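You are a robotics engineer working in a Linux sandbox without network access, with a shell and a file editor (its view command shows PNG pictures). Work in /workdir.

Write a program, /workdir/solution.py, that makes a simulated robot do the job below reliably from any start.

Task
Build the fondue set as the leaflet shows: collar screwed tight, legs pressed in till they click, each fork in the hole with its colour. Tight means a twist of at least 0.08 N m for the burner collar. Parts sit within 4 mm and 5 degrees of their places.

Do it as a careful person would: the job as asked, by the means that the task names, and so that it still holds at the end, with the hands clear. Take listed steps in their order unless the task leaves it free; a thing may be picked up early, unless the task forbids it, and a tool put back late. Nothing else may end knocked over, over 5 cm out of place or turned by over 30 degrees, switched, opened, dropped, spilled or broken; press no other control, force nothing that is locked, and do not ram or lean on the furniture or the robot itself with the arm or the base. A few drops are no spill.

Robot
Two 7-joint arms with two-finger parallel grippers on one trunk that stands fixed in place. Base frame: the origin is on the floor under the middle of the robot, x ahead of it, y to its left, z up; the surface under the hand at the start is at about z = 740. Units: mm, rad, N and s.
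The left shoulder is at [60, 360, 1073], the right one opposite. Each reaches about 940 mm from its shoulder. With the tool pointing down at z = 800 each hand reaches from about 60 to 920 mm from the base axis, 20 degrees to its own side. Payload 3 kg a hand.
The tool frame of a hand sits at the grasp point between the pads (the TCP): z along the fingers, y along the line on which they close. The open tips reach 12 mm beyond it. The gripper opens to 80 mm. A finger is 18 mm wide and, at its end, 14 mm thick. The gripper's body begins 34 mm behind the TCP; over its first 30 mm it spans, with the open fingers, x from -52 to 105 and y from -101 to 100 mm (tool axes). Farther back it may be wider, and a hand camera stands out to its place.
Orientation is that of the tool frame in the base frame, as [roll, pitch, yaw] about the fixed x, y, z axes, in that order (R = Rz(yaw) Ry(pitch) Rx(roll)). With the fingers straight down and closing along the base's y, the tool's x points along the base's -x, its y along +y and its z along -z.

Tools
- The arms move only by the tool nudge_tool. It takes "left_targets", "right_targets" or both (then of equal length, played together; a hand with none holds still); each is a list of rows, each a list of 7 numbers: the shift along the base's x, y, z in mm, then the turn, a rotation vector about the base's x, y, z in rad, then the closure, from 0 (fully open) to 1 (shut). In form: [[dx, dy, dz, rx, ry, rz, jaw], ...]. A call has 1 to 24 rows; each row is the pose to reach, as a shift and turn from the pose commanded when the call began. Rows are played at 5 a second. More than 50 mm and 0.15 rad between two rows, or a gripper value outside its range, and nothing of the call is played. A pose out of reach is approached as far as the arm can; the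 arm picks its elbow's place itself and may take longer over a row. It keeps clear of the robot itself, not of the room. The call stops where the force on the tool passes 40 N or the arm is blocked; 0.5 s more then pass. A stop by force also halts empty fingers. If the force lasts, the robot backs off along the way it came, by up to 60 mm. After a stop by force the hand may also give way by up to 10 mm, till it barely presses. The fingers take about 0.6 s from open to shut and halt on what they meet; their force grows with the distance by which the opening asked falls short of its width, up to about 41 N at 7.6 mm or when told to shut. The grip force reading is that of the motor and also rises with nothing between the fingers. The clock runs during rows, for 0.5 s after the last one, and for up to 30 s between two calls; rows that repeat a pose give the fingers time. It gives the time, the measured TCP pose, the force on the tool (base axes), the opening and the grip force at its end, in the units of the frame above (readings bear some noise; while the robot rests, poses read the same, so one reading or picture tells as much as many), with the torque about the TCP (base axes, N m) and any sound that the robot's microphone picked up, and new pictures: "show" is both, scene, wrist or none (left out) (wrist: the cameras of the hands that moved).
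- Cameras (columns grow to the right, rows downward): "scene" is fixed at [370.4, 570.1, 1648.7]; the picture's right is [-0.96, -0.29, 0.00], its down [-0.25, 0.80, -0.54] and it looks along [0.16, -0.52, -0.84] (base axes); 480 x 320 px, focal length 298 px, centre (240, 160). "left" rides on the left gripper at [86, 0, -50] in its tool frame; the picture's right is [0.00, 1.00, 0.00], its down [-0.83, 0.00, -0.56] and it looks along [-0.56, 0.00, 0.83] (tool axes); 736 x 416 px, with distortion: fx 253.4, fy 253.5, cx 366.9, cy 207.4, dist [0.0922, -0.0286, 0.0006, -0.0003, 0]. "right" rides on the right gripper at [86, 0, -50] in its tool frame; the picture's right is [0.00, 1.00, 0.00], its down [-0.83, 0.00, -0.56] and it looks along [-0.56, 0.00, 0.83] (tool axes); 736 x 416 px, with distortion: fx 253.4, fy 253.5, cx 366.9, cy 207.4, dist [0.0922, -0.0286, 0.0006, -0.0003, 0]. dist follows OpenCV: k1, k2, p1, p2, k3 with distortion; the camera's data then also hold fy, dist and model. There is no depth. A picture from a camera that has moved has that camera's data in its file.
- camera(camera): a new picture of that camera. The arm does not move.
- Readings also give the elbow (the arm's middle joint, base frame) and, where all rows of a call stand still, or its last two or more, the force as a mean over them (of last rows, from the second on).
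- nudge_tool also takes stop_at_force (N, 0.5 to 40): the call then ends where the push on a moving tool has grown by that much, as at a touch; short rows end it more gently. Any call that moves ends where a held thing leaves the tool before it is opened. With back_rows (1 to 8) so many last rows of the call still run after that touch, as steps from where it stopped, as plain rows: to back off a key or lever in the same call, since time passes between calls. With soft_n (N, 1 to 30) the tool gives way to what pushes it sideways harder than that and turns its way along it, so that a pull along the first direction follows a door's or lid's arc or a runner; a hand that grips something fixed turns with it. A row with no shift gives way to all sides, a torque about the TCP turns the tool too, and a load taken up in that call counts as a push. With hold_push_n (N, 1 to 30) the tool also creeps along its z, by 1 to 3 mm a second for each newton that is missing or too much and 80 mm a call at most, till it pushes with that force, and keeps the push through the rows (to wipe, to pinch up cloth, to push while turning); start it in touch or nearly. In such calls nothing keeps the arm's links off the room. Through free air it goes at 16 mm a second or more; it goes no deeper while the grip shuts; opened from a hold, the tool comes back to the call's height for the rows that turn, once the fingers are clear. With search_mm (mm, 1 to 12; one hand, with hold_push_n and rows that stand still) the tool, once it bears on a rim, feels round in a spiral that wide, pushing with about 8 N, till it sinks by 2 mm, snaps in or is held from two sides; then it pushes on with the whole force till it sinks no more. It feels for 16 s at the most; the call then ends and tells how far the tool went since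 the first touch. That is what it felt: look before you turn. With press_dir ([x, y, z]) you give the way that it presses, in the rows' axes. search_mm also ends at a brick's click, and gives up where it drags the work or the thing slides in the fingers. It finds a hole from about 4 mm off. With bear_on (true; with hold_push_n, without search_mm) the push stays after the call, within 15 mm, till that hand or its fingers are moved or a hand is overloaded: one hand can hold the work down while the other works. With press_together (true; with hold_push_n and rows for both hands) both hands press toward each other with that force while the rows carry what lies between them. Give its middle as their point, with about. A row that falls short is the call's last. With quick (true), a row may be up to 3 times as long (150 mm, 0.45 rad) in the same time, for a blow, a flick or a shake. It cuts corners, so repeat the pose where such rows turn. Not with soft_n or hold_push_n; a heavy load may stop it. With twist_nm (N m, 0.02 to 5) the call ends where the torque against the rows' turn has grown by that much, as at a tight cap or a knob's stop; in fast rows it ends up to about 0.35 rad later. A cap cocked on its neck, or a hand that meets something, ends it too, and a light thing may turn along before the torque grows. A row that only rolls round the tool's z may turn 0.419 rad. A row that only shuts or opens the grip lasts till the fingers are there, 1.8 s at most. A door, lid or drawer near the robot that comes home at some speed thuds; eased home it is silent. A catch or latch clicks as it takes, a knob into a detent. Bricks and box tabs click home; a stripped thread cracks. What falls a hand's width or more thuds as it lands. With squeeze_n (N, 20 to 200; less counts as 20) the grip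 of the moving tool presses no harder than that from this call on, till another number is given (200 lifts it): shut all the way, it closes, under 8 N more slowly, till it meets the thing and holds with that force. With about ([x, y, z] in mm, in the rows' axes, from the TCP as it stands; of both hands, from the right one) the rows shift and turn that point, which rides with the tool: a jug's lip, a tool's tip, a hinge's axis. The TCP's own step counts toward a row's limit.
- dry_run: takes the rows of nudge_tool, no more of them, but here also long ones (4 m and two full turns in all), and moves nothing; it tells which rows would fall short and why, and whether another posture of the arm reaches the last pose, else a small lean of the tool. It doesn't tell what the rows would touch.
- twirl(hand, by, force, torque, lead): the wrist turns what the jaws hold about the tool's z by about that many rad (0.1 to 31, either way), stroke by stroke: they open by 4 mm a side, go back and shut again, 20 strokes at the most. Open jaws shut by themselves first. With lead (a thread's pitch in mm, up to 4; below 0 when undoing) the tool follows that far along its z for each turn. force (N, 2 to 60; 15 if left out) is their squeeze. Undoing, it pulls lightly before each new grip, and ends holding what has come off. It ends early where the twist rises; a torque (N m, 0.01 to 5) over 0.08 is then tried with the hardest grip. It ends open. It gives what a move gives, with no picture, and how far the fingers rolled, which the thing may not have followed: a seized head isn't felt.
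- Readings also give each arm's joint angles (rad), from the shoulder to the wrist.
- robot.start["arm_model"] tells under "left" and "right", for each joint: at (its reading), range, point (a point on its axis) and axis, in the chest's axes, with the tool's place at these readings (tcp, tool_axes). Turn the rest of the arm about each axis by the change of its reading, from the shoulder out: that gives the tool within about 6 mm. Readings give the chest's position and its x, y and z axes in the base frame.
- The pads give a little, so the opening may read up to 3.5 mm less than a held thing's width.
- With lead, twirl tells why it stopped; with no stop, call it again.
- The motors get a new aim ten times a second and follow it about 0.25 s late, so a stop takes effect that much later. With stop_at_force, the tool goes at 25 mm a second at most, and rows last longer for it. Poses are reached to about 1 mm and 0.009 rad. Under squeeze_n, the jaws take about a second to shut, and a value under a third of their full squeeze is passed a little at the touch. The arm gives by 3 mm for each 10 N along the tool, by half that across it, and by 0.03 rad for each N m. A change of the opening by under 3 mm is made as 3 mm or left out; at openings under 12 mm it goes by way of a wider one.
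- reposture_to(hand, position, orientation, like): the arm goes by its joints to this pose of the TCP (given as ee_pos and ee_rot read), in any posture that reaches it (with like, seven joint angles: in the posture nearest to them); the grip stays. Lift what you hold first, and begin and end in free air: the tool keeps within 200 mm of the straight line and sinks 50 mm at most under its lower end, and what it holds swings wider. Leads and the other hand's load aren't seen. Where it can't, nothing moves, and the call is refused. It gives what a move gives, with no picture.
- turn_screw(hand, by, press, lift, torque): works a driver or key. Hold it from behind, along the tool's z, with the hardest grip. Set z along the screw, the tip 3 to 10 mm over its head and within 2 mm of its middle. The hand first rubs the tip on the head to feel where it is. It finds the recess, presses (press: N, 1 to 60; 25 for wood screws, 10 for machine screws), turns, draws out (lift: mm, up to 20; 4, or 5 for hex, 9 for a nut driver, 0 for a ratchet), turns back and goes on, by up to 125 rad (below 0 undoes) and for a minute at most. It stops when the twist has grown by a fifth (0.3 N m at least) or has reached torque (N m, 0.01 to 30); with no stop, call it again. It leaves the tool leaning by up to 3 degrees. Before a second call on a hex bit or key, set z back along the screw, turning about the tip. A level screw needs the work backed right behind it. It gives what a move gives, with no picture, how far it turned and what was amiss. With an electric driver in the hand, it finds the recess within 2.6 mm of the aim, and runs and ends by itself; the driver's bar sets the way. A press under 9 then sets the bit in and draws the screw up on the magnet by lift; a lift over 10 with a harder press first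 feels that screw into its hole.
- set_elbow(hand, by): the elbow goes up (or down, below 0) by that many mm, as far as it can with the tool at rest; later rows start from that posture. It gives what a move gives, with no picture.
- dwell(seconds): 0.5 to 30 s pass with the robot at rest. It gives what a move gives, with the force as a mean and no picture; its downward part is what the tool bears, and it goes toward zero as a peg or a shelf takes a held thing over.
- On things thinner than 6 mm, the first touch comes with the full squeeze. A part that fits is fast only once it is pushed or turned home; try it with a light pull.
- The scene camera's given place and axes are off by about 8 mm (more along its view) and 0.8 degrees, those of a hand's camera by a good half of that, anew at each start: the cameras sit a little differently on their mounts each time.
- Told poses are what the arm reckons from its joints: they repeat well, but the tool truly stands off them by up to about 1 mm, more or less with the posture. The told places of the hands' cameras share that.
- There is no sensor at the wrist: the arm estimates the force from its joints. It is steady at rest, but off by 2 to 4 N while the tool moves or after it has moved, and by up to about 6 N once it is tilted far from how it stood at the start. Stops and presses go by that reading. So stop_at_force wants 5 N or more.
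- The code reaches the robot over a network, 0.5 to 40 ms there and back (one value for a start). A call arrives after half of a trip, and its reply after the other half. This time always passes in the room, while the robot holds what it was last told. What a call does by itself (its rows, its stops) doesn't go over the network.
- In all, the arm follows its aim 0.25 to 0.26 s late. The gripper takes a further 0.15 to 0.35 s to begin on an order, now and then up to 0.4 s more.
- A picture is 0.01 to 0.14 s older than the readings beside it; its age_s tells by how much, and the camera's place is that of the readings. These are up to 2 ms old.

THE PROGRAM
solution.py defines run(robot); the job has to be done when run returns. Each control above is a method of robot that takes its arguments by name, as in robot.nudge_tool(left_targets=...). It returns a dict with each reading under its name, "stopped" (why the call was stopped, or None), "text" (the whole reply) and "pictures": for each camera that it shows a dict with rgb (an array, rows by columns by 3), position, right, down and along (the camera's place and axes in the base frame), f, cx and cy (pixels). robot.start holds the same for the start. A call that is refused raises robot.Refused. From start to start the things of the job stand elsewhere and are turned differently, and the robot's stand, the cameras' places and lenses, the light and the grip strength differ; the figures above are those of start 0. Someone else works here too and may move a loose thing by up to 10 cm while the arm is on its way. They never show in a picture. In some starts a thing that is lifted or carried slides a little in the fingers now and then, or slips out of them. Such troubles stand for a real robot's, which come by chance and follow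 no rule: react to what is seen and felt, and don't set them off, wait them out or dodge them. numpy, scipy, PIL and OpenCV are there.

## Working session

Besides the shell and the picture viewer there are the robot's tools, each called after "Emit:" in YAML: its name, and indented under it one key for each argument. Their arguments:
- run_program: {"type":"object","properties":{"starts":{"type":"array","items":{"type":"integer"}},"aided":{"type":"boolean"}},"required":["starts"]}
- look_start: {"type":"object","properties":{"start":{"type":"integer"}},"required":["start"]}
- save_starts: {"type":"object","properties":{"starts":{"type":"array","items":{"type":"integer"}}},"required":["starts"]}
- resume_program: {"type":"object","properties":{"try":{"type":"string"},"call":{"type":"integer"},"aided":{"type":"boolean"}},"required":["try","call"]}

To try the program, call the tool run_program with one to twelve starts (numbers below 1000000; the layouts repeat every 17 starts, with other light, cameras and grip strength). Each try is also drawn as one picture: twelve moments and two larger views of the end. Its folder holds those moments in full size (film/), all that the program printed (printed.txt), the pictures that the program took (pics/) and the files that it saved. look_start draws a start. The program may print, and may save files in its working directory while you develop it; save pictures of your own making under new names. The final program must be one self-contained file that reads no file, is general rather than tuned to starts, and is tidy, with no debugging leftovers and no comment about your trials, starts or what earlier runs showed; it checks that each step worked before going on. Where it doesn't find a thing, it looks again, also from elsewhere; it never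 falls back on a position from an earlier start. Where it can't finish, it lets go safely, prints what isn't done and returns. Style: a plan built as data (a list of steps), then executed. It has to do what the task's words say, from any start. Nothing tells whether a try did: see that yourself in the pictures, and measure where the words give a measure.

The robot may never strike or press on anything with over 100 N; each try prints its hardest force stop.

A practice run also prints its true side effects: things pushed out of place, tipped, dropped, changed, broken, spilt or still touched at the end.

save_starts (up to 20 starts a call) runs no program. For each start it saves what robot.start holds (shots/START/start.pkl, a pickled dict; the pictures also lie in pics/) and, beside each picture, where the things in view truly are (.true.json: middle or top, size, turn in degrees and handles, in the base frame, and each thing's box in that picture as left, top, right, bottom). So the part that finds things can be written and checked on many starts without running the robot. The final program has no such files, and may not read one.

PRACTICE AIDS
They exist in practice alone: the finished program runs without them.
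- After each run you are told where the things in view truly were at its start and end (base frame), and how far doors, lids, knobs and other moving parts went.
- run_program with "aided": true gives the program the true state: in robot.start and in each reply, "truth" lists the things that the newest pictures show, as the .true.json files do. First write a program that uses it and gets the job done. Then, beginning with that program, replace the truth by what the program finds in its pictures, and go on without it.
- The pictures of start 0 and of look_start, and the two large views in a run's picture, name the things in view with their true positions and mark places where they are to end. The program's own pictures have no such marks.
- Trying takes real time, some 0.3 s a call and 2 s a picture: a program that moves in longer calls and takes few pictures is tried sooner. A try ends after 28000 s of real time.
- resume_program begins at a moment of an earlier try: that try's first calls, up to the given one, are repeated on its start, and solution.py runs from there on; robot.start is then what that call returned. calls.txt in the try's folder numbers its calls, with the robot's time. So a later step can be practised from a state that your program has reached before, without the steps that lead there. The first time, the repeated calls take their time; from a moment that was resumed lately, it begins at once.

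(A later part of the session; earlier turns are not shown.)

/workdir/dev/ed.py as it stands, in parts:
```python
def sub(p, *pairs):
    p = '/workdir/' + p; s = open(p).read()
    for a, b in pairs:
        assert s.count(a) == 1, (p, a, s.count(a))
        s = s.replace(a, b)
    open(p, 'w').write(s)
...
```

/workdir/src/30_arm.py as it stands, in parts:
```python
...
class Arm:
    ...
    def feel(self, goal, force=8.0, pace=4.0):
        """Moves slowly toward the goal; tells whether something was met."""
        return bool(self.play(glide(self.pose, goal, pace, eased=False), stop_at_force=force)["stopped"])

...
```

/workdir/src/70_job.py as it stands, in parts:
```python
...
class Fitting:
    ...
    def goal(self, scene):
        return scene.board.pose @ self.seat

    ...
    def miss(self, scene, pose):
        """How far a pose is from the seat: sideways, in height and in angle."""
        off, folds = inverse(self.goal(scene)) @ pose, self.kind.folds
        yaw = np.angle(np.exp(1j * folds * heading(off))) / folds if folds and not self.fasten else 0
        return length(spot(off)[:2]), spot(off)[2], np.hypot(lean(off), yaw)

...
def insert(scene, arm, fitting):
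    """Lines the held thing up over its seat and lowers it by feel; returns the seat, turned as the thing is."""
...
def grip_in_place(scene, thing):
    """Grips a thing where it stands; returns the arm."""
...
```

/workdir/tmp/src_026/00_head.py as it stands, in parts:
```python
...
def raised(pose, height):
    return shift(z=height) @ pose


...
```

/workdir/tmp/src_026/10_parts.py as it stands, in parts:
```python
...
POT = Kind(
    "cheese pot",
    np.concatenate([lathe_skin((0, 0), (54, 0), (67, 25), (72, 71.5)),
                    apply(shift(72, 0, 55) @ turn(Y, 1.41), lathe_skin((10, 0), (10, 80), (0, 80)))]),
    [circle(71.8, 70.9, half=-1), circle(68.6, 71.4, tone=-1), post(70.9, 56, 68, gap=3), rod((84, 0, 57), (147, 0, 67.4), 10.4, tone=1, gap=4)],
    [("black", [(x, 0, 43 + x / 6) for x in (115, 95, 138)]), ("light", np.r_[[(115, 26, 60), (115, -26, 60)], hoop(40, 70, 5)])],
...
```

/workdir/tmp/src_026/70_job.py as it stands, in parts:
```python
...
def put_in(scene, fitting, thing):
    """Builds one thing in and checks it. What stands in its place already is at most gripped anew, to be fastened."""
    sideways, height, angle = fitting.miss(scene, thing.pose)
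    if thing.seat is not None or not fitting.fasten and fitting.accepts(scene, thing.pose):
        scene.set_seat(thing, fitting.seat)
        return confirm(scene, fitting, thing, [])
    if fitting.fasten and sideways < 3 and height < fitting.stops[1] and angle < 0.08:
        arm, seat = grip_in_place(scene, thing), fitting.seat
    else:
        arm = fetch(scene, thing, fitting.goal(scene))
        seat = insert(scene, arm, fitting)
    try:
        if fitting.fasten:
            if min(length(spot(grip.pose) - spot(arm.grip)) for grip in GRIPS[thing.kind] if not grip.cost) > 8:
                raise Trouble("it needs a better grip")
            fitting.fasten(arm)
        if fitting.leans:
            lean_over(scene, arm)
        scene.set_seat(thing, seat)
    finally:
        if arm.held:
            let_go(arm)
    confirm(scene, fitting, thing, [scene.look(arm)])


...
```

```bash
cd /workdir; ls; wc -l src/*.py; cat src/70_job.py
```

```text
__pycache__
dev
pics
runs
shots
solution.py
src
start0
tmp
   118 src/00_head.py
   204 src/10_parts.py
   365 src/20_vision.py
   204 src/30_arm.py
   330 src/40_scene.py
   220 src/50_grips.py
   134 src/55_fallen.py
   216 src/60_skills.py
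   333 src/70_job.py
  2124 total


# ------------------------------------------------------------------------------------------ assembly

@dataclass(eq=False)
class Fitting:
    """Where a part belongs and how it gets there."""
    kind: Kind
    seat: np.ndarray                # the part's place in the board's frame
    entry: float                    # how far above that it is clear of what takes it
    base: tuple = (BOARD,)          # the parts on which it is lined up
    stops: tuple = (-4, 3)          # between which heights above its seat it comes to rest if it has gone in
    fasten: callable = None
    leans: bool = False             # its hole leaves it so much play that it does not stay upright
    limits: tuple = (3, 0.06)       # how far it may be off, sideways and in angle

    def goal(self, scene):
        return scene.board.pose @ self.seat

    def occupant(self, scene):
        return next((thing for thing in scene.built(self.kind) if length(spot(thing.seat) - spot(self.seat)) < 1), None)

    def miss(self, scene, pose):
        """How far a pose is from the seat: sideways, in height and in angle."""
        off, folds = inverse(self.goal(scene)) @ pose, self.kind.folds
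        yaw = np.angle(np.exp(1j * folds * heading(off))) / folds if folds and not self.fasten else 0
        return length(spot(off)[:2]), spot(off)[2], np.hypot(lean(off), yaw)

    def accepts(self, scene, pose):
        sideways, height, angle = self.miss(scene, pose)
        return sideways < self.limits[0] and abs(height) < 3 + 2 * self.leans and angle < self.limits[1]


def gauge_base(scene, fitting, views):
    """A guess about the board's pose, as told by the parts on which the fitting builds."""
    board, parts = scene.board, scene.built(*fitting.base)
    edges = [np.c_[apply(part.seat, part.kind.edges[:, :3]), rotate(part.seat, part.kind.edges[:, 3:6]),
                   rotate(part.seat, part.kind.edges[:, 6:9]), part.kind.edges[:, 9:]] for part in parts]
    base = Kind("base", np.concatenate([apply(part.seat, part.kind.skin) for part in parts]), edges,
                [(colour, apply(part.seat, points)) for part in parts for colour, points in part.kind.swatches])
    track(scene, board, views[:1], 2)
    guess = scene.fit(views, Guess(base, board.pose, (1.5, 1.5, 0.7, 0.003, 0.003, 0.01)), *parts)
    if guess.refuted(LIKELY):
        guess.change[:] = 0
        if len(views) > 2 and track(scene, board, views, least=LIKELY).refuted(LIKELY - 0.1 * board.doubts):
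            board.lost, board.doubts = True, board.doubts + 1
            raise Trouble("the board is not where it was")
    return guess


def line_up(scene, arm, fitting, seat, helpings):
    """Brings the held thing just over its seat by eye; returns the seat's pose.

    The other hand lends so many views, and more where the thing or its base is hard to make out.
    """
    thing, helper, goal, views = arm.held, scene.partner(arm), scene.board.pose @ seat, []
    for _ in range(5):
        views = [scene.look(arm)] + [scene.look(helper) for _ in views[1:2]]
        with suppress(Refusal):
            while len(views) <= helpings:
                views.append(look_at(scene, helper, spot(raised(goal, fitting.entry + 12)), views[-1:]))
        for view in views[1:]:
            view.slack = 3 * view.slack
        held, base = gauge_grip(scene, arm, views), gauge_base(scene, fitting, views)
        if held.refuted(LIKELY + 0.08 * (len(views) == 2)) or base.refuted(LIKELY):
            if helpings < 2:
                helpings += 1
                continue
        elif len(views) > 1:
            adjust(views, [held, base], (1.8, 1.3, 1.0))
            arm.finds_held_at(held.best)
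        goal = base.best @ seat
        off = inverse(raised(goal, fitting.entry + 7)) @ thing.pose
        if length(spot(off) * (1, 1, 0.5)) < 2.5 and lean(off) < 0.03:
            break
        arm.move(raised(goal @ arm.grip, fitting.entry + 7), 10)
    return goal


TAPS = np.r_[[np.zeros(3)], hoop(1.0, 0, 5), hoop(1.9, 0, 8)][:, :2]       # where the way in is felt for


def insert(scene, arm, fitting):
    """Lines the held thing up over its seat and lowers it by feel; returns the seat, turned as the thing is."""
    thing, (lowest, highest) = arm.held, fitting.stops
    seat = inverse(scene.board.pose) @ bring_over(scene, arm, fitting.goal(scene), fitting.entry + 45)
    for attempt in range(3):
        goal = line_up(scene, arm, fitting, seat, min(thing.kind.awkward + attempt, 2))
        for x, y in TAPS if attempt else TAPS[:6]:
            arm.move(shift(x, y, fitting.entry + 4) @ goal @ arm.grip, 5)
            arm.feel(shift(x, y, -12) @ goal @ arm.grip, 7, 2.5)
            height = spot(thing.pose)[2] - spot(goal)[2]
            if lowest < height < highest:
                park(scene, scene.partner(arm))
                return seat
            arm.move(raised(arm.pose, max(fitting.entry + 4 - height, 4)), 8)
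            if height <= lowest:
                break
    raise Trouble("it does not go in")


def screw_tight(arm):
    """Screws the collar down till the twist stops it twice running."""
    collar, arm.held, stops = arm.held, None, 0
    try:
        for _ in range(5):
            reply = arm.call("twirl", hand=arm.name, by=22, force=20, torque=0.15, lead=3)
            stops = stops + 1 if "twist at the wrist rose" in reply["text"] else 0
            if stops == 2:
                return
        raise Trouble("it does not get tight")
    finally:
        arm.held, arm.jaw = collar, 1 - arm.opening / FULL_OPENING


def press_home(arm):
    """Presses a leg down till it clicks; without a click, a light pull tells whether it is fast."""
    def clicked():
        return "snap" in arm.sounds or "click" in arm.sounds

    arm.stay(8, hold_push_n=30, press_dir=[0, 0, -1])
    if not clicked():
        arm.feel(raised(arm.pose, -26), 38, 2)
    arm.ease_off()
    if not clicked():
        start = arm.pose
        fast = arm.feel(raised(start, 7), 6, 1)
        arm.feel(start, 6, 2)
        if not fast:
            raise Trouble("it does not click")


def lean_over(scene, arm):
    """Stands a fork's foot in a corner of its hole and leans it toward the same corner, where it can tilt the least."""
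    aside = rotate(scene.board.pose, unit(Y - X))
    cornered = shift(*5.5 * aside) @ arm.pose
    arm.move(raised(cornered, 2), 3)
    arm.feel(raised(cornered, -5), 6, 2)
    arm.move(swung(arm.pose, 0.02 * np.cross(Z, aside), spot(arm.held.pose)), 3)


def spun_pose(scene, thing, views):
    """The thing's pose, turned about its axis to where its handle shows."""
    poses = thing.pose @ turn(Z, np.linspace(-0.6, 0.6, 61))
    scene.expose(views, thing)
    return poses[np.argmax(likeness(views, thing.kind, poses, close=True) * fairness(views, thing, poses))]


def confirm(scene, fitting, thing, views):
    """Checks by eye that a thing sits in its place; where the views leave doubt, it adds some from other sides."""
    for extra in range(4):
        if len(views) > fitting.leans:
            track(scene, scene.board, views, 2)
            if fitting.leans:
                guess = Guess(thing.kind, thing.pose, (1, 1, 1.5, 0.06, 0.06, 0.01), frame=raised(thing.pose, fitting.entry / 2))
            else:
                pose = spun_pose(scene, thing, views) if thing.kind is POT else thing.pose
                guess = Guess(thing.kind, pose, (2, 2, 2, 0.03, 0.03, 0.16 if fitting.fasten else 0.05))
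            present = (scene.fit(views, guess, thing).merit or 0) > PRESENT - 0.03 * extra
            if present and fitting.accepts(scene, guess.best):
                return scene.set_seat(thing, thing.seat @ turn(Z, guess.change[5]))
        if extra < 3:
            views = views[-2:] + [look_at(scene, nearest_arm(scene, thing.centre), thing.centre, views[-1:] * extra, (200, 260, 330))]
    scene.set_seat(thing, None)
    thing.pose, thing.lost = guess.best, not present
    raise Trouble("it does not sit right")


def fetch(scene, thing, goal):
    """Takes a thing up with a grip that suits its goal, by way of the table if need be; returns the arm."""
    for arm in scene.arms:
        if arm.held is thing:
            return arm
    for _ in range(6):
        hold = None
        with suppress(Trouble):
            hold, stop = (None, None) if thing.toppled else plan_carry(scene, thing, goal)
        fallen = hold is None
        if fallen:
            hold, stop = plan_rescue(scene, thing)
        pick(scene, thing, hold)
        if stop is None:
            return hold.arm
        set_down(scene, hold.arm, stop)
        if fallen:
            find_again(scene, thing)
    raise Trouble("no grip suits its place")


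def grip_in_place(scene, thing):
    """Grips a thing where it stands; returns the arm."""
    hold = best_of(map(cheapest, stances(scene, thing, thing.pose)))
    if not hold:
        raise Trouble("no hand can take it")
    take_hold(scene, thing, hold)
    return hold.arm


def put_in(scene, fitting, thing):
    """Builds one thing in and checks it. What stands in its place already is at most gripped anew, to be fastened or slid."""
    sideways, height, angle = fitting.miss(scene, thing.pose)
    if thing.seat is not None or not fitting.fasten and fitting.accepts(scene, thing.pose):
        scene.set_seat(thing, fitting.seat)
        return confirm(scene, fitting, thing, [])
    if fitting.fasten and sideways < 3 and height < fitting.stops[1] and angle < 0.08:
        arm, seat = grip_in_place(scene, thing), fitting.seat
    elif thing.kind is POT and sideways < 6 and abs(height) < 3 and angle < 0.1:
        arm, seat = grip_in_place(scene, thing), fitting.seat
        arm.feel(raised(fitting.goal(scene), fitting.miss(scene, thing.pose)[1]) @ arm.grip, 8, 1)
    else:
        arm = fetch(scene, thing, fitting.goal(scene))
        seat = insert(scene, arm, fitting)
    try:
        if fitting.fasten:
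            if min(length(spot(grip.pose) - spot(arm.grip)) for grip in GRIPS[thing.kind] if not grip.cost) > 8:
                raise Trouble("it needs a better grip")
            fitting.fasten(arm)
        if fitting.leans:
            lean_over(scene, arm)
        scene.set_seat(thing, seat)
    finally:
        if arm.held:
            let_go(arm)
    confirm(scene, fitting, thing, [scene.look(arm)])


def nearest(things, kind, goal):
    return min((thing for thing in things if thing.kind is kind and thing.seat is None), key=lambda thing: length(thing.centre - spot(goal)))


def build_in(scene, fittings):
    """Builds in the parts of one step; one that fails is tried again after the others."""
    for last_turn in (len(fittings) == 1, True):
        for fitting in fittings:
            if not fitting.occupant(scene):
                with suppress(*[Trouble] * (not last_turn)):
                    persist(scene, put_in, fitting, nearest(scene.things, fitting.kind, fitting.goal(scene)))


def move_closer(scene, thing, goal, built):
    """Moves a thing to where it can still be fetched once the built things stand."""
    hold, stop = plan_carry(scene, thing, goal, built)
    if stop is not None:
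        pick(scene, thing, hold)
        set_down(scene, hold.arm, stop)


def bring_near(scene, fittings):
    """Moves those parts of the coming steps to the front that the stand and the pot would bar the way to."""
    later = list(scene.things)
    for fitting in fittings:
        goal = fitting.goal(scene)
        thing = nearest(later, fitting.kind, goal)
        later.remove(thing)
        if fitting.kind in (BOWL, RAIL):
            with suppress(Trouble):
                persist(scene, move_closer, thing, goal, later, attempts=4)
        later.append(Thing(fitting.kind, goal, fitting.seat))


def look_over(sights, scene, fittings):
    """Checks once more, looking at some points over the board, parts that only lie in their places; puts right what has come out."""
    views = []
    for point in apply(scene.board.pose, sights):
        for _ in range(2):
            with suppress(Trouble):
                views.append(look_at(scene, nearest_arm(scene, point), point, views[-1:], (260, 330, 400)))
    for fitting in fittings:
        with suppress(Trouble):
            confirm(scene, fitting, fitting.occupant(scene), views)
    build_in(scene, fittings)


# ---------------------------------------------------------------------------------------------- plan

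@dataclass
class Step:
    title: str
    action: callable
    fittings: list = ()


LID = [Fitting(SNUFFER, shift(z=28.5), 7, (COLLAR,))]
LEGS = [Fitting(LEG, shift(x, y, -10), 10, stops=(-4, 5.5), fasten=press_home) for x, y in SOCKETS]
POT_RING = [Fitting(RING, shift(z=85), 12, (LEG,))]
CHEESE_POT = [Fitting(POT, shift(z=94.7) @ turn(Z, np.radians(-20)), 10, (RING,), (-9, 6))]
BOWLS = [Fitting(BOWL, shift(x, -135, -RECESS_DEPTH), 12) for x in (0, 66, -66)]
FORK_RAIL = [Fitting(RAIL, shift(y=145), 16)]
FORK_SET = [Fitting(FORKS[colour], shift(x, 145, 0), 45, (RAIL,), (-5, 5), leans=True, limits=(5, 0.15))
            for colour, x in reversed(RAIL_HOLES.items())]

PLAN = [
    Step("find the parts", lambda scene, _: survey(scene)),
    Step("set the burner bowl into the board", build_in, [Fitting(BURNER, shift(z=-RECESS_DEPTH), 12)]),
    Step("put the fuel cup into the burner bowl", build_in, [Fitting(CUP, shift(z=-8), 22, (BURNER,))]),
    Step("screw the collar tight", build_in, [Fitting(COLLAR, shift(z=9.5), 16, (BURNER, CUP), (3, 9), screw_tight)]),
    Step("put the snuffer on", build_in, LID),
    Step("bring far parts within reach", bring_near, LEGS + POT_RING + CHEESE_POT + BOWLS + FORK_RAIL),
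    Step("press the legs in", build_in, LEGS),
    Step("see that the snuffer still sits", partial(look_over, [(0, 0, 40)]), LID),
    Step("lay the ring on the legs", build_in, POT_RING),
    Step("set the pot on the middle of the ring", build_in, [replace(CHEESE_POT[0], limits=(2.3, 0.045))]),
    Step("set the pickle bowls into the board", build_in, BOWLS),
    Step("set the fork rail on its pins", build_in, FORK_RAIL),
    Step("stand each fork in the hole of its colour", build_in, FORK_SET),
    Step("look the set over", partial(look_over, [(0, 145, 90), (0, -100, 40)]), CHEESE_POT + BOWLS + FORK_RAIL + FORK_SET),
]


def withdraw(scene):
    """Leaves the hands empty and clear of the work."""
    for arm in scene.arms:
        with suppress(Trouble):
            if arm.held:
                put_aside(scene, arm)
            abandon(scene, arm)
            lift_clear(scene, arm)
    for arm in scene.arms:
        with suppress(Trouble):
            park(scene, arm)


def run(robot):
    scene = Scene(robot)
    for index, step in enumerate(PLAN):
        try:
            step.action(scene, step.fittings)
        except Trouble as trouble:
            print(f"Stopped, because {trouble}. Not done:", "; ".join(step.title for step in PLAN[index:]))
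            break
    else:
        print("The fondue set is built.")
    withdraw(scene)
```

```bash
cd /workdir; python3 - <<'E'
import sys
sys.path.insert(0,'dev')
from ed import sub
sub('src/70_job.py',
("""    elif thing.kind is POT and sideways < 6 and abs(height) < 3 and angle < 0.1:
        arm, seat = grip_in_place(scene, thing), fitting.seat
        arm.feel(raised(fitting.goal(scene), fitting.miss(scene, thing.pose)[1]) @ arm.grip, 8, 1)
""", ""),
("to be fastened or slid.", "to be fastened."),
("limits=(2.3, 0.045)", "limits=(2.5, 0.05)"))
E
cp -r src tmp/src_033; cat dev/build.sh; cat dev/hook.py; cat src/00_head.py src/10_parts.py
```

```text
#!/bin/bash
# usage: build.sh [extra dev files...]
cd /workdir; cat src/*.py "$@" > solution.py; python3 -m py_compile solution.py && wc -l solution.py


# ---- dev hooks
import pickle, time, re, os, traceback
np.set_printoptions(precision=2, suppress=True, linewidth=220)
KINDS = {k.name: k for k in list(globals().values()) + list(FORKS.values()) if isinstance(k, Kind)}
LOG = dict(n=0, fits=[], states={}, t=0, truth={}); _T0 = time.time()
_logf = open('log.txt', 'w'); _print = print
def say(*a): _print(f'[{LOG["n"]}]', *a, file=_logf, flush=True)
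def print(*a): say('!!', *a)
class Proxy:
    def __init__(s, r): s.r = r; s.start = r.start; s.Refused = r.Refused
    def __getattr__(s, name):
        def call(**k):
            LOG['n'] += 1
            try: rep = getattr(s.r, name)(**k)
            except s.r.Refused as e: say('REFUSED', name, e); raise
            LOG['t'] = rep.get('t', LOG['t'])
            for t in rep.get('truth') or []: LOG['truth'].setdefault(t['name'], []).append((LOG['n'], t))
            if name != 'camera':
                h = k.get('hand') or ('left' if 'left_targets' in k else 'right')
                extra = [l for l in rep['text'].split('\n') if not re.match(r'(t:|left_|right_|chest|stops so far|\w+ joints allow)', l) and l.strip()]
                opts = {a: b for a, b in k.items() if not a.endswith('targets') and a not in ('hand', 'position', 'orientation', 'like')}
                if extra or rep['stopped'] or set(opts) - {'stop_at_force', 'squeeze_n'} or name not in ('nudge_tool', 'reposture_to'):
                    say(' ', name if name != 'nudge_tool' else '', h[0], opts, np.array(rep[h + '_ee_pos']), 'F', np.array(rep[h + '_ft_force']), 'op', rep[h + '_opening'], '|', re.sub(r'; the commanded pose now.*?got|\(\w+ hand\): the force on the tool changed by as much as was asked', '', ' / '.join(extra))[:400])
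            if name != 'camera':
                LOG.setdefault('reads', {})[LOG['n']] = {a: b for a, b in rep.items() if a.startswith(('left_', 'right_'))}
            return rep
        return call
def _state(sc): return dict(level=sc.level, floor=sc.floor, low=sc.low, high=sc.high, things=[(t.kind.name, t.pose, t.seat) for t in sc.things], lost=[t.lost for t in sc.things],
    arms=[(a.mount, a.jaw, sc.things.index(a.held) if a.held in sc.things else None, a.grip, a.span) for a in sc.arms])
def _restore(sc, st):
    sc.level, sc.floor, sc.low, sc.high = st['level'], st['floor'], st['low'], st['high']
    sc.things = [Thing(KINDS[k], p, s) for k, p, s in st['things']]; sc.board = sc.things[0]
    for t, l in zip(sc.things, st.get('lost', ())): t.lost = l
    sc.set_seat(sc.board, np.eye(4))
    for a, (m, j, h, g, l) in zip(sc.arms, st['arms']): a.mount, a.jaw, a.held, a.grip, a.span = m, j, None if h is None else sc.things[h], g, l
_look = Scene.look
def _l(sc, arm):
    v = _look(sc, arm); v.info = dict(n=LOG['n'], hand=arm.name, tool=v.tool, mount=v.mount, arms=[dict(a.readings, pictures=None, text=None, truth=None) for a in sc.arms[:1]][0]); return v
Scene.look = _l
_fit = Scene.fit
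def _f(sc, views, g, *things):
    m = _fit(sc, views, g, *things).merit
    say(f'    fit {g.kind.name} x{len(views)} {-1 if m is None else m:.2f} d', g.change[:3], np.degrees(g.change[3:]).round(1))
    LOG['fits'].append(dict(n=LOG['n'], kind=g.kind.name, edges=g.kind.edges if g.kind is not KINDS.get(g.kind.name) else None, pose=g.pose, best=g.best, slack=g.slack, frame=g.frame, m=m, views=[v.info for v in views], state=_state(sc), things=[sc.things.index(t) for t in things if t in sc.things]))
    return g
Scene.fit = _f
def _wrap(name, before=None, after=None):
    f = globals()[name]
    def g(*a, **k):
        if before: before(*a, **k)
        r = f(*a, **k)
        if after: after(r, *a, **k)
        return r
    globals()[name] = g
def _dump(): pickle.dump(LOG, open('log.pkl', 'wb'))
FITTINGS = [f for st in PLAN if st.action is build_in for f in st.fittings]
def _step(sc, f, *a):
    i = next(i for i, g in enumerate(FITTINGS) if g.kind is f.kind and np.allclose(g.seat, f.seat))
    if i not in LOG['states']: LOG['states'][i] = (LOG['n'], _state(sc)); say(f'=== {i} {f.kind.name} t={LOG["t"]:.0f} real={time.time() - _T0:.0f}'); _dump()
_put = put_in; _wrap('put_in', _step)
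_wrap('plan_rescue', lambda sc, th: say('  rescue', th.kind.name))
def _regain(sc, keep_hold): LOG['states'][f'r{LOG["n"]}'] = (LOG['n'], _state(sc)); _dump()
_wrap('regain', _regain)
def _tr(th, p=None):
    p = th.centre if p is None else p; c = [(n, t) for k, v in LOG['truth'].items() if all(w in k for w in th.kind.name.split()) for n, t in v[-12:] if n > LOG['n'] - 3]
    return min(((round(float(length(p - t['centre'])), 1), t['centre'], t['tilt']) for n, t in c), default=None)
_wrap('find_again', None, lambda r, sc, th: say('  found again', th.kind.name, th.centre.round(1), 'lean %.0f' % np.degrees(lean(th.pose)), 'board', apply(inverse(sc.board.pose), [th.centre])[0].round(), _tr(th)))
def _sf(r, sc, th, views, point, reach):
    LOG.setdefault('searches', []).append(dict(n=LOG['n'], state=_state(sc), thing=sc.things.index(th), places=list(th.places), views=[v.info for v in views], point=point, reach=reach, result=r)); _dump()
    m = None if r[1] is None else apply(r[1], [th.kind.middle])[0]
    say('    fallen', th.kind.name, len(views), reach, '%.2f' % r[0], *(() if m is None else (m.round(), int(np.degrees(lean(r[1]))), _tr(th, m))))
_wrap('search_fallen', None, _sf)
_wrap('set_down', lambda sc, arm, g: say('  set down at', apply(g, [arm.held.kind.middle])[0].round()))
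_wrap('take_hold', lambda sc, th, h: say('  pick', h.arm.name, th.centre.round(), 'cost %.1f' % h.cost, 'grip', spot(h.grip.pose).round(), 'z', h.grip.pose[:3, 2], 'q', h.posture),
      lambda r, sc, th, h: say('  picked: op', h.arm.opening, 'F', h.arm.reading('ft_force'), 'M', h.arm.reading('moment')))
_wrap('insert', lambda sc, arm, st: say('  insert'), lambda r, sc, arm, st: say('  inserted at', spot(inverse(sc.board.pose @ r) @ arm.held.pose), 'F', arm.reading('ft_force')))
_G = {}
_wrap('gauge_grip', lambda sc, arm, v: _G.update(g=arm.grip), lambda r, sc, arm, v: (lambda d: (length(spot(d)) > 2.5 or length(turn_between(np.eye(4), d)) > 0.04) and say('  GRIP changed', spot(d), np.degrees(turn_between(np.eye(4), d)), 'op', arm.opening))(inverse(arm.grip) @ _G['g']))
_wrap('search', None, lambda r, v, k, *a: LOG['states'] or say('    search', k.name, len(v), [round(float(m), 2) for m, _ in r]))
_wrap('find', None, lambda r, sc, views, kind, count: say('  found', kind.name, len(views), [apply(p, [kind.middle])[0].round(1).tolist() for p in r]))
_wrap('calibrate', None, lambda r, *a: say('  calibrated %.2f' % r[0], spot(r[1]), np.degrees(heading(r[1])), [spot(m) for m in r[2].values()]))
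def _load(robot, run, i):
    import glob
    L = pickle.load(open(sorted(glob.glob(f'/workdir/runs/{run}*'))[0] + '/log.pkl', 'rb')); n, st = L['states'][i]
    robot.start = LOG['start'] = L.get('start') or pickle.load(open('/workdir/shots/0/start.pkl', 'rb'))
    LOG['n'] = n; sc = Scene(robot); _restore(sc, st); sc.arms[0].readings.update(robot.dwell(seconds=0.5)); return sc
def tr(robot, arm, *names):
    r = robot.camera(camera=arm.name)
    return [(t['name'][-6:], t['centre'], t['yaw'], t['tilt']) for t in r.get('truth', []) if any(n in t['name'] for n in names)]
_run = run
def run(robot):
    LOG['start'] = {k: v for k, v in robot.start.items() if k != 'pictures'}; LOG['start']['pictures'] = {h: {k: v for k, v in p.items() if k != 'rgb'} for h, p in robot.start.get('pictures', {}).items()}
    try: (globals().get('dev_run') or _run)(Proxy(robot))
    except BaseException: e = '\n'.join(l for l in traceback.format_exc().split('\n') if not re.match(r'\s*[~^]+$', l))[-600:]; say(e); _print(e[-300:])
    finally: say(f'END t={LOG["t"]:.0f} real={time.time() - _T0:.0f}'); _dump()
"""Builds the fondue set in the order of its leaflet.

The hand cameras are calibrated on the board, every part is found by matching a model of its edges
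and colours, and PLAN (at the end of the file) is then worked off step by step.
Lengths are in mm, angles in rad, forces in N. A pose is a 4 x 4 matrix.
"""
from contextlib import contextmanager, suppress
from dataclasses import dataclass, field, replace
from functools import cached_property, partial
from itertools import product

import cv2
import numpy as np
from scipy.spatial import cKDTree
from scipy.spatial.transform import Rotation

X, Y, Z = np.eye(3)


class Trouble(Exception):
    """An action did not come out as it should."""


class Missing(Trouble):
    """A part is nowhere to be seen; trying again is of no use."""


class Refusal(Trouble):
    """Something could not be done, but nothing has come to harm."""


# ------------------------------------------------------------------------------------------ geometry

def shift(x=0.0, y=0.0, z=0.0):
    """Translation; the arguments may be arrays, which gives a stack of poses."""
    offset = np.stack(np.broadcast_arrays(x, y, z), -1)
    pose = np.tile(np.eye(4), offset.shape[:-1] + (1, 1))
    pose[..., :3, 3] = offset
    return pose


def turn(axis, angle=1.0):
    """Rotation by the vector axis * angle; an array of angles gives a stack of poses."""
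    vector = np.asarray(angle, float)[..., None] * np.asarray(axis, float)
    pose = np.tile(np.eye(4), vector.shape[:-1] + (1, 1))
    pose[..., :3, :3] = Rotation.from_rotvec(vector.reshape(-1, 3)).as_matrix().reshape(vector.shape + (3,))
    return pose


def inverse(pose):
    return np.linalg.inv(pose)


def apply(pose, points):
    return rotate(pose, points) + pose[..., None, :3, 3]


def rotate(pose, vectors):
    return np.asarray(vectors) @ np.swapaxes(pose[..., :3, :3], -1, -2)


def spot(pose):
    return pose[..., :3, 3]


def length(vectors):
    return np.linalg.norm(vectors, axis=-1)


def unit(vectors):
    return vectors / np.maximum(length(vectors), 1e-9)[..., None]


def turn_between(start, end):
    """Rotation vector, in base axes, that takes one orientation to the other."""
    return Rotation.from_matrix(end[..., :3, :3] @ np.swapaxes(start[..., :3, :3], -1, -2)).as_rotvec()


def heading(pose):
    """The turn about the vertical that is left of a pose once its lean is taken out."""
    return np.arctan2(pose[..., 1, 0] - pose[..., 0, 1], pose[..., 0, 0] + pose[..., 1, 1])


def lean(pose):
    return np.arccos(np.clip(pose[..., 2, 2], -1, 1))


def raised(pose, height):
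    return shift(z=height) @ pose


def swung(pose, rotation, pivot):
    """The pose turned about a point by a rotation vector in base axes."""
    return shift(*pivot) @ turn(rotation) @ shift(*-pivot) @ pose


def spread_over(start, end, gap):
    return np.linspace(start, end, max(2, int(np.ceil(np.max(length(np.atleast_1d(np.subtract(end, start)))) / gap)) + 1))


def box_skin(low, high, gap=5.0):
    """Points on the surface of a box."""
    grid = np.stack(np.meshgrid(*(spread_over(a, b, gap) for a, b in zip(low, high))), -1).reshape(-1, 3)
    return grid[(np.isclose(grid, low) | np.isclose(grid, high)).any(1)]


def hoop(radius, z, count, x=0.0, y=0.0, first=0.0):
    angle = first + np.arange(count) * 2 * np.pi / count
    return np.c_[x + radius * np.cos(angle), y + radius * np.sin(angle), np.full(count, float(z))]


def lathe_skin(*profile, gap=5.0):
    """Points on the surface that a profile of (radius, z) corners sweeps about the z axis."""
    outline = np.concatenate([spread_over(a, b, gap) for a, b in zip(profile, profile[1:])])
    return np.concatenate([hoop(r, z, int(2 * np.pi * r / gap) + 1) for r, z in outline])


DOWN = turn(Y, np.pi)


# --------------------------------------------------------------------------------------------- parts

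WIRE = 2


def edge_rows(points, tangents, facing, limb, tone):
    """Edge points: place, direction, the way the face looks, a rod's radius, and which side is brighter.

    Seen from the camera, tone +1 means brighter on the right of the direction (outside a circle or rod),
    0 means either way, and WIRE stands for a rod so thin that it shows as a line.
    """
    count = len(points)
    return np.c_[points, np.broadcast_to(tangents, (count, 3)), np.broadcast_to(facing, (count, 3)),
                 np.full(count, float(limb)), np.full(count, float(tone))]


def circle(radius, z, x=0.0, y=0.0, tone=0, half=0, count=0):
    """A level circle seen from above, or only its near (half=1) or far (half=-1) half."""
    radial = hoop(1, 0, count or int(np.clip(radius * 1.5, 8, 48)))
    return edge_rows(radial * radius + (x, y, z), np.cross(Z, radial), half * radial if half else Z, 0, tone)


def line(start, end, tone=0, facing=Z, limb=0.0, gap=5.0):
    marks = spread_over(np.array(start, float), end, gap)
    return edge_rows((marks[1:] + marks[:-1]) / 2, unit(marks[-1] - marks[0]), facing, limb, tone)


def rod(start, end, radius, tone=0, gap=5.0):
    """The two outlines of a cylinder, wherever they lie for the camera."""
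    return np.r_[line(start, end, tone, 0, radius, gap), line(end, start, tone, 0, radius, gap)]


def post(radius, low, high, x=0.0, y=0.0, tone=0, gap=5.0):
    return rod((x, y, low), (x, y, high), radius, tone, gap)


def frame(x0, x1, y0, y1, z, tone=0, gap=8.0):
    corners = [(x0, y0, z), (x1, y0, z), (x1, y1, z), (x0, y1, z)]
    return np.concatenate([line(a, b, tone, gap=gap) for a, b in zip(corners, corners[1:] + corners[:1])])


def flanks(x, y, low, high, count=8):
    """The upright and lower edges of the four sides of a block."""
    corners, up = np.array([(-x, -y, low), (x, -y, low), (x, y, low), (-x, y, low)]), (high - low) * Z
    return np.concatenate([line(p, q, facing=unit(np.cross(b - a, Z)), gap=np.clip(length(q - p) / count, 5, 10))
                           for a, b in zip(corners, np.roll(corners, -1, 0)) for p, q in ((a, b), (a, a + up), (b, b + up))])


@dataclass(eq=False)
class Kind:
    """What a part looks like and how much room it takes, in its own frame."""
    name: str
    skin: np.ndarray
    outlines: list = ()
    swatches: list = ()             # (colour, points); a part without a hub is searched for by the first point
    rest: np.ndarray = field(default_factory=shift)     # its pose when it is laid out on a top at z = 0
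    folds: int = 1                  # it looks the same so many times in a turn; 0 if it is round
    swing: float = np.pi            # how far it may be turned either way
    hub: int = 0                    # so many of its first outlines are round about z; it is searched for by those
    awkward: bool = False           # it takes the other hand's camera to see how it lies in the fingers

    @cached_property
    def edges(self):
        return np.concatenate(self.outlines).astype(np.float32)

    @cached_property
    def middle(self):
        return (self.skin.min(0) + self.skin.max(0)) / 2

    @cached_property
    def radius(self):
        return length(self.skin - self.middle).max()


TABLE_LEVEL = 740.0
BOARD_TOP = 25.5
RECESS_DEPTH = 12.0
SOCKETS = [(x, y) for x in (45.3, -45.3) for y in (45.3, -45.3)]
BOWL_RECESSES = [(x, -135.0) for x in (66.0, 0.0, -66.0)]
PINS = [(-58, 10.5), (-58, -10.5), (-88, 145), (88, 145)]
RAIL_HOLES = dict(zip(("red", "yellow", "green", "blue", "white", "purple"), np.arange(-65.0, 66, 26)))
LYING = turn(Y, -np.pi / 2)

BOARD = Kind(
    "board",
    np.concatenate([box_skin((-105, -175, -BOARD_TOP), (105, 175, 0))]
                   + [lathe_skin((3, 0), (3, 16)) + (x, y, 0) for x, y in PINS]),
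    [circle(27.2, 0, tone=1), frame(-105, 105, -175, 175, 0, gap=10), flanks(105, 175, -22.2, 0),
     np.concatenate([circle(25.2, 0, x, y, tone=1) for x, y in BOWL_RECESSES]),
     np.concatenate([circle(7.85, 0, x, y, tone=1) for x, y in SOCKETS]),
     np.concatenate([circle(4.0, 0, x, y, tone=1) for x, y in SOCKETS])],
    [("wood", [(x, y, 0) for y in (-165, 165, 0) for x in (-92, 92)]),
     ("table", [(x, y, -BOARD_TOP) for x, y in ((0, 205), (0, -205), (140, 100), (140, -100), (-130, 100), (-130, -100))])],
    shift(z=BOARD_TOP), hub=1)

BURNER = Kind(
    "burner bowl",
    np.concatenate([lathe_skin((0, 0), (26.4, 0), (26.4, 26)), box_skin((-62, -6, 13), (-26, 6, 16)),
                    box_skin((-85, -6.5, 13), (-62, 6.5, 26))]),
    [circle(26.3, 25.9), circle(23.4, 26, tone=1), post(26.3, 4, 24),
     line((-60, -6, 15.7), (-29, -6, 15.7), gap=4), line((-29, 6, 15.7), (-60, 6, 15.7), gap=4),
     rod((-83, 0, 20), (-64, 0, 20), 6.9, tone=1, gap=3)],
    [("black", [(-73, 0, 24), (-79, 0, 24), (-67, 0, 24)]), ("light", [(-73, 22, 10), (-73, -22, 10), (-104, 0, 10)])], hub=2)

CUP = Kind(
    "fuel cup", lathe_skin((0, 0), (22, 0), (22, 33), (0, 33)),
    [circle(22, 33), circle(20.2, 33, tone=1), post(22, 4, 31)],
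    [("blue", np.r_[[(0, 0, 33)], hoop(15, 33, 6)])], folds=0)

COLLAR = Kind(
    "burner collar", lathe_skin((30, 0), (30, 25), (12.5, 25)),
    [circle(29.3, 24.9), circle(12.8, 25, tone=1), post(29.7, 3, 12), post(29.4, 20, 24, gap=2),
     np.concatenate([circle(2.3, 25, x, y, tone=1)[::2] for x, y, _ in hoop(20.7, 0, 12)])],
    [("dim", [(0, 0, 25)]), ("light", hoop(16, 25, 4))], folds=12)

SNUFFER = Kind(
    "snuffer", lathe_skin((0, 0), (11, 0), (11, 6), (17.4, 6), (17.4, 9), (8.2, 9), (8.2, 26), (0, 26)),
    [circle(17.4, 8.9), circle(16.9, 5.9, half=1), post(8, 10, 23, tone=1, gap=2.5), circle(7.2, 8.9, tone=1, half=1),
     circle(7.8, 25.4, tone=1, half=-1)],
    [("black", np.r_[[(0, 0, 22)], hoop(4, 24, 3)]), ("light", hoop(28, 5, 6))], folds=0)

LEG = Kind(
    "stand leg", lathe_skin((0, 0), (3, 0), (3, 10), (6.2, 10), (6.2, 95), (3, 95), (3, 107), (0, 107)),
    [post(6.2, 12, 93, tone=1), circle(6.0, 10, tone=1, half=1, count=18), circle(6.2, 95, tone=1, half=-1, count=18), post(3, 97, 106, gap=2)],
    [("black", [(0, 0, z) for z in (52, 20, 36, 68, 84)])], folds=0)

RING = Kind(
    "pot ring",
    np.concatenate([lathe_skin((45, 0), (76, 0), (76, 9), (45, 9), (45, 0))]
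                   + [apply(turn(Z, k * np.pi / 2), box_skin((58, -6, 9), (66, 6, 17))) for k in range(4)]),
    [circle(75.7, 9, tone=1, half=-1), circle(75.6, 0, tone=1, half=1), circle(45.4, 8.7, tone=-1, half=1), circle(45, 0.8, tone=-1, half=-1),
     np.concatenate([circle(3.6, 9, x, y, tone=1) for x, y in SOCKETS])],
    [("black", hoop(60, 9, 8)), ("light", np.r_[hoop(25, 0, 3), hoop(95, 0, 4)])], folds=4, hub=4)

POT = Kind(
    "cheese pot",
    np.concatenate([lathe_skin((0, 0), (54, 0), (67, 25), (72, 71.5)),
                    apply(shift(72, 0, 55) @ turn(Y, 1.41), lathe_skin((10, 0), (10, 80), (0, 80)))]),
    [circle(71.8, 70.9, half=-1), circle(68.6, 71.4, tone=-1), post(70.9, 56, 68, gap=3), rod((84, 0, 57), (147, 0, 67.4), 10.4, tone=1, gap=4)],
    [("black", [(x, 0, 43 + x / 6) for x in (115, 95, 138)]), ("light", np.r_[[(115, 26, 60), (115, -26, 60)], hoop(40, 70, 5)])],
    hub=2, awkward=True)

BOWL = Kind(
    "pickle bowl", lathe_skin((0, 0), (24, 0), (24, 12), (28, 24), (28, 42)),
    [circle(27.7, 41.3, half=-1), circle(24.9, 42, tone=1), circle(23.7, 0.7, half=1), post(27.4, 24, 40, gap=3), post(23.8, 2, 11, gap=3)],
    [("beige", np.r_[[(0, 0, 42)], hoop(14, 42, 5)])], folds=0)

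RAIL = Kind(
    "fork rail", box_skin((-100, -22, 0), (100, 22, 45)),
    [frame(-100, 100, -22, 22, 45),
     np.concatenate([circle(6.0, 45, x, y) for x in RAIL_HOLES.values() for y in (-13.5, 13.5)]),
     np.concatenate([circle(3.8, 45, x, tone=1) for x in RAIL_HOLES.values()]),
     circle(3.3, 45, -88, tone=1), circle(5.3, 45, 88, tone=1), flanks(100, 22, 0, 45)],
    [(colour, [(x, -13.5, 45), (x, 13.5, 45)]) for colour, x in RAIL_HOLES.items()])


def fork(colour):
    swatches = [(colour, [(0, 0, z) for z in (200, 191, 209)]), ("black", [(0, 0, z) for z in (152, 128, 178)])]
    return Kind(
        colour + " fork", lathe_skin((3.5, 0), (3.5, 25), (1.5, 30), (1.5, 120), (6.5, 122), (6.5, 215), (0, 215)),
        [post(6.0, 128, 183, tone=1), post(6.15, 187, 213), circle(6.2, 185.1, half=1, count=14), circle(5.4, 214.6, half=-1, count=16),
         line((0, 0, 24), (0, 0, 116), WIRE, 0, gap=3.5), *(line((0, y, 2), (0, y, 18), WIRE, 0) for y in (-2.5, 2.5))],
        swatches[::-1] if colour == "white" else swatches, shift(z=20) @ LYING, folds=0, awkward=True)


FORKS = {colour: fork(colour) for colour in RAIL_HOLES}

RODS = (LEG, *FORKS.values())


def tumbled(kind, foot, *rims):
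    """A round part as it looks from the side and from below, where its foot and its rims, each (radius, z), show."""
    edges = kind.edges.copy()
    edges[(edges[:, :2] * edges[:, 6:8]).sum(1) < 0, 6:9] = Z
    sole = circle(*foot)
    sole[:, 6:9] = -Z
    return replace(kind, outlines=[edges, sole, *(circle(*rim, half=1) for rim in rims)], swatches=[("any", [kind.middle])], hub=0)


TUMBLED = {BURNER: tumbled(BURNER, (26.3, 0), (26.3, 0), (26.3, 26)), CUP: tumbled(CUP, (22, 0), (22, 0), (22, 33)),
           COLLAR: tumbled(COLLAR, (29.7, 0), (29.7, 0), (29.3, 25)), SNUFFER: tumbled(SNUFFER, (11, 0), (11, 0)),
           BOWL: tumbled(BOWL, (23.7, 0), (27.7, 41.3))}
# A fallen leg is told from shadows by its colour alone; its ends differ only in their pegs.
FALLEN = {**TUMBLED, LEG: replace(LEG, outlines=LEG.outlines[:3], swatches=[("soot", LEG.swatches[0][1])])}

LEAFLET = Kind(
    "leaflet", box_skin((0, -216, -3), (306, 216, 0), gap=7),
    [frame(0, 306, -216, 216, 0, gap=14), frame(13, 72, -178, -80, 0, tone=1, gap=6)],
    [("wood", [(x, y, 0) for x in (20, 64) for y in (-105, -150)]), ("white", [(42, y, 0) for y in (-195, -62, 100)])],
    turn(Y, -np.pi / 3), swing=0.4)

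BLOCK_HOLES = [shift(x, 0, 7) for x in (-54, -18, 18, 54)]
LEG_BLOCK = Kind("leg block", box_skin((-72, -22, 0), (72, 22, 17)))
FULL_BLOCK = Kind(
    "block of legs", LEG_BLOCK.skin,
    [frame(-72, 72, -22, 22, 17)] + [LEG.edges + np.r_[spot(hole), np.zeros(8)] for hole in BLOCK_HOLES],
    [("black", [(x, 0, z) for z in (80, 35) for x in (-18, 54, -54, 18)]), ("wood", [(x, y, 17) for x in (-36, 36) for y in (-15, 15)])],
    folds=2)

FORK_IN_RACK = shift(141, 0, 20) @ LYING
FORK_RACK = Kind("fork rack", np.concatenate([box_skin((-42, -105, 0), (88, 105, 6))]
                                             + [box_skin((x, -105, 6), (x + 10, 105, 21)) for x in (-42, 78)]))
```

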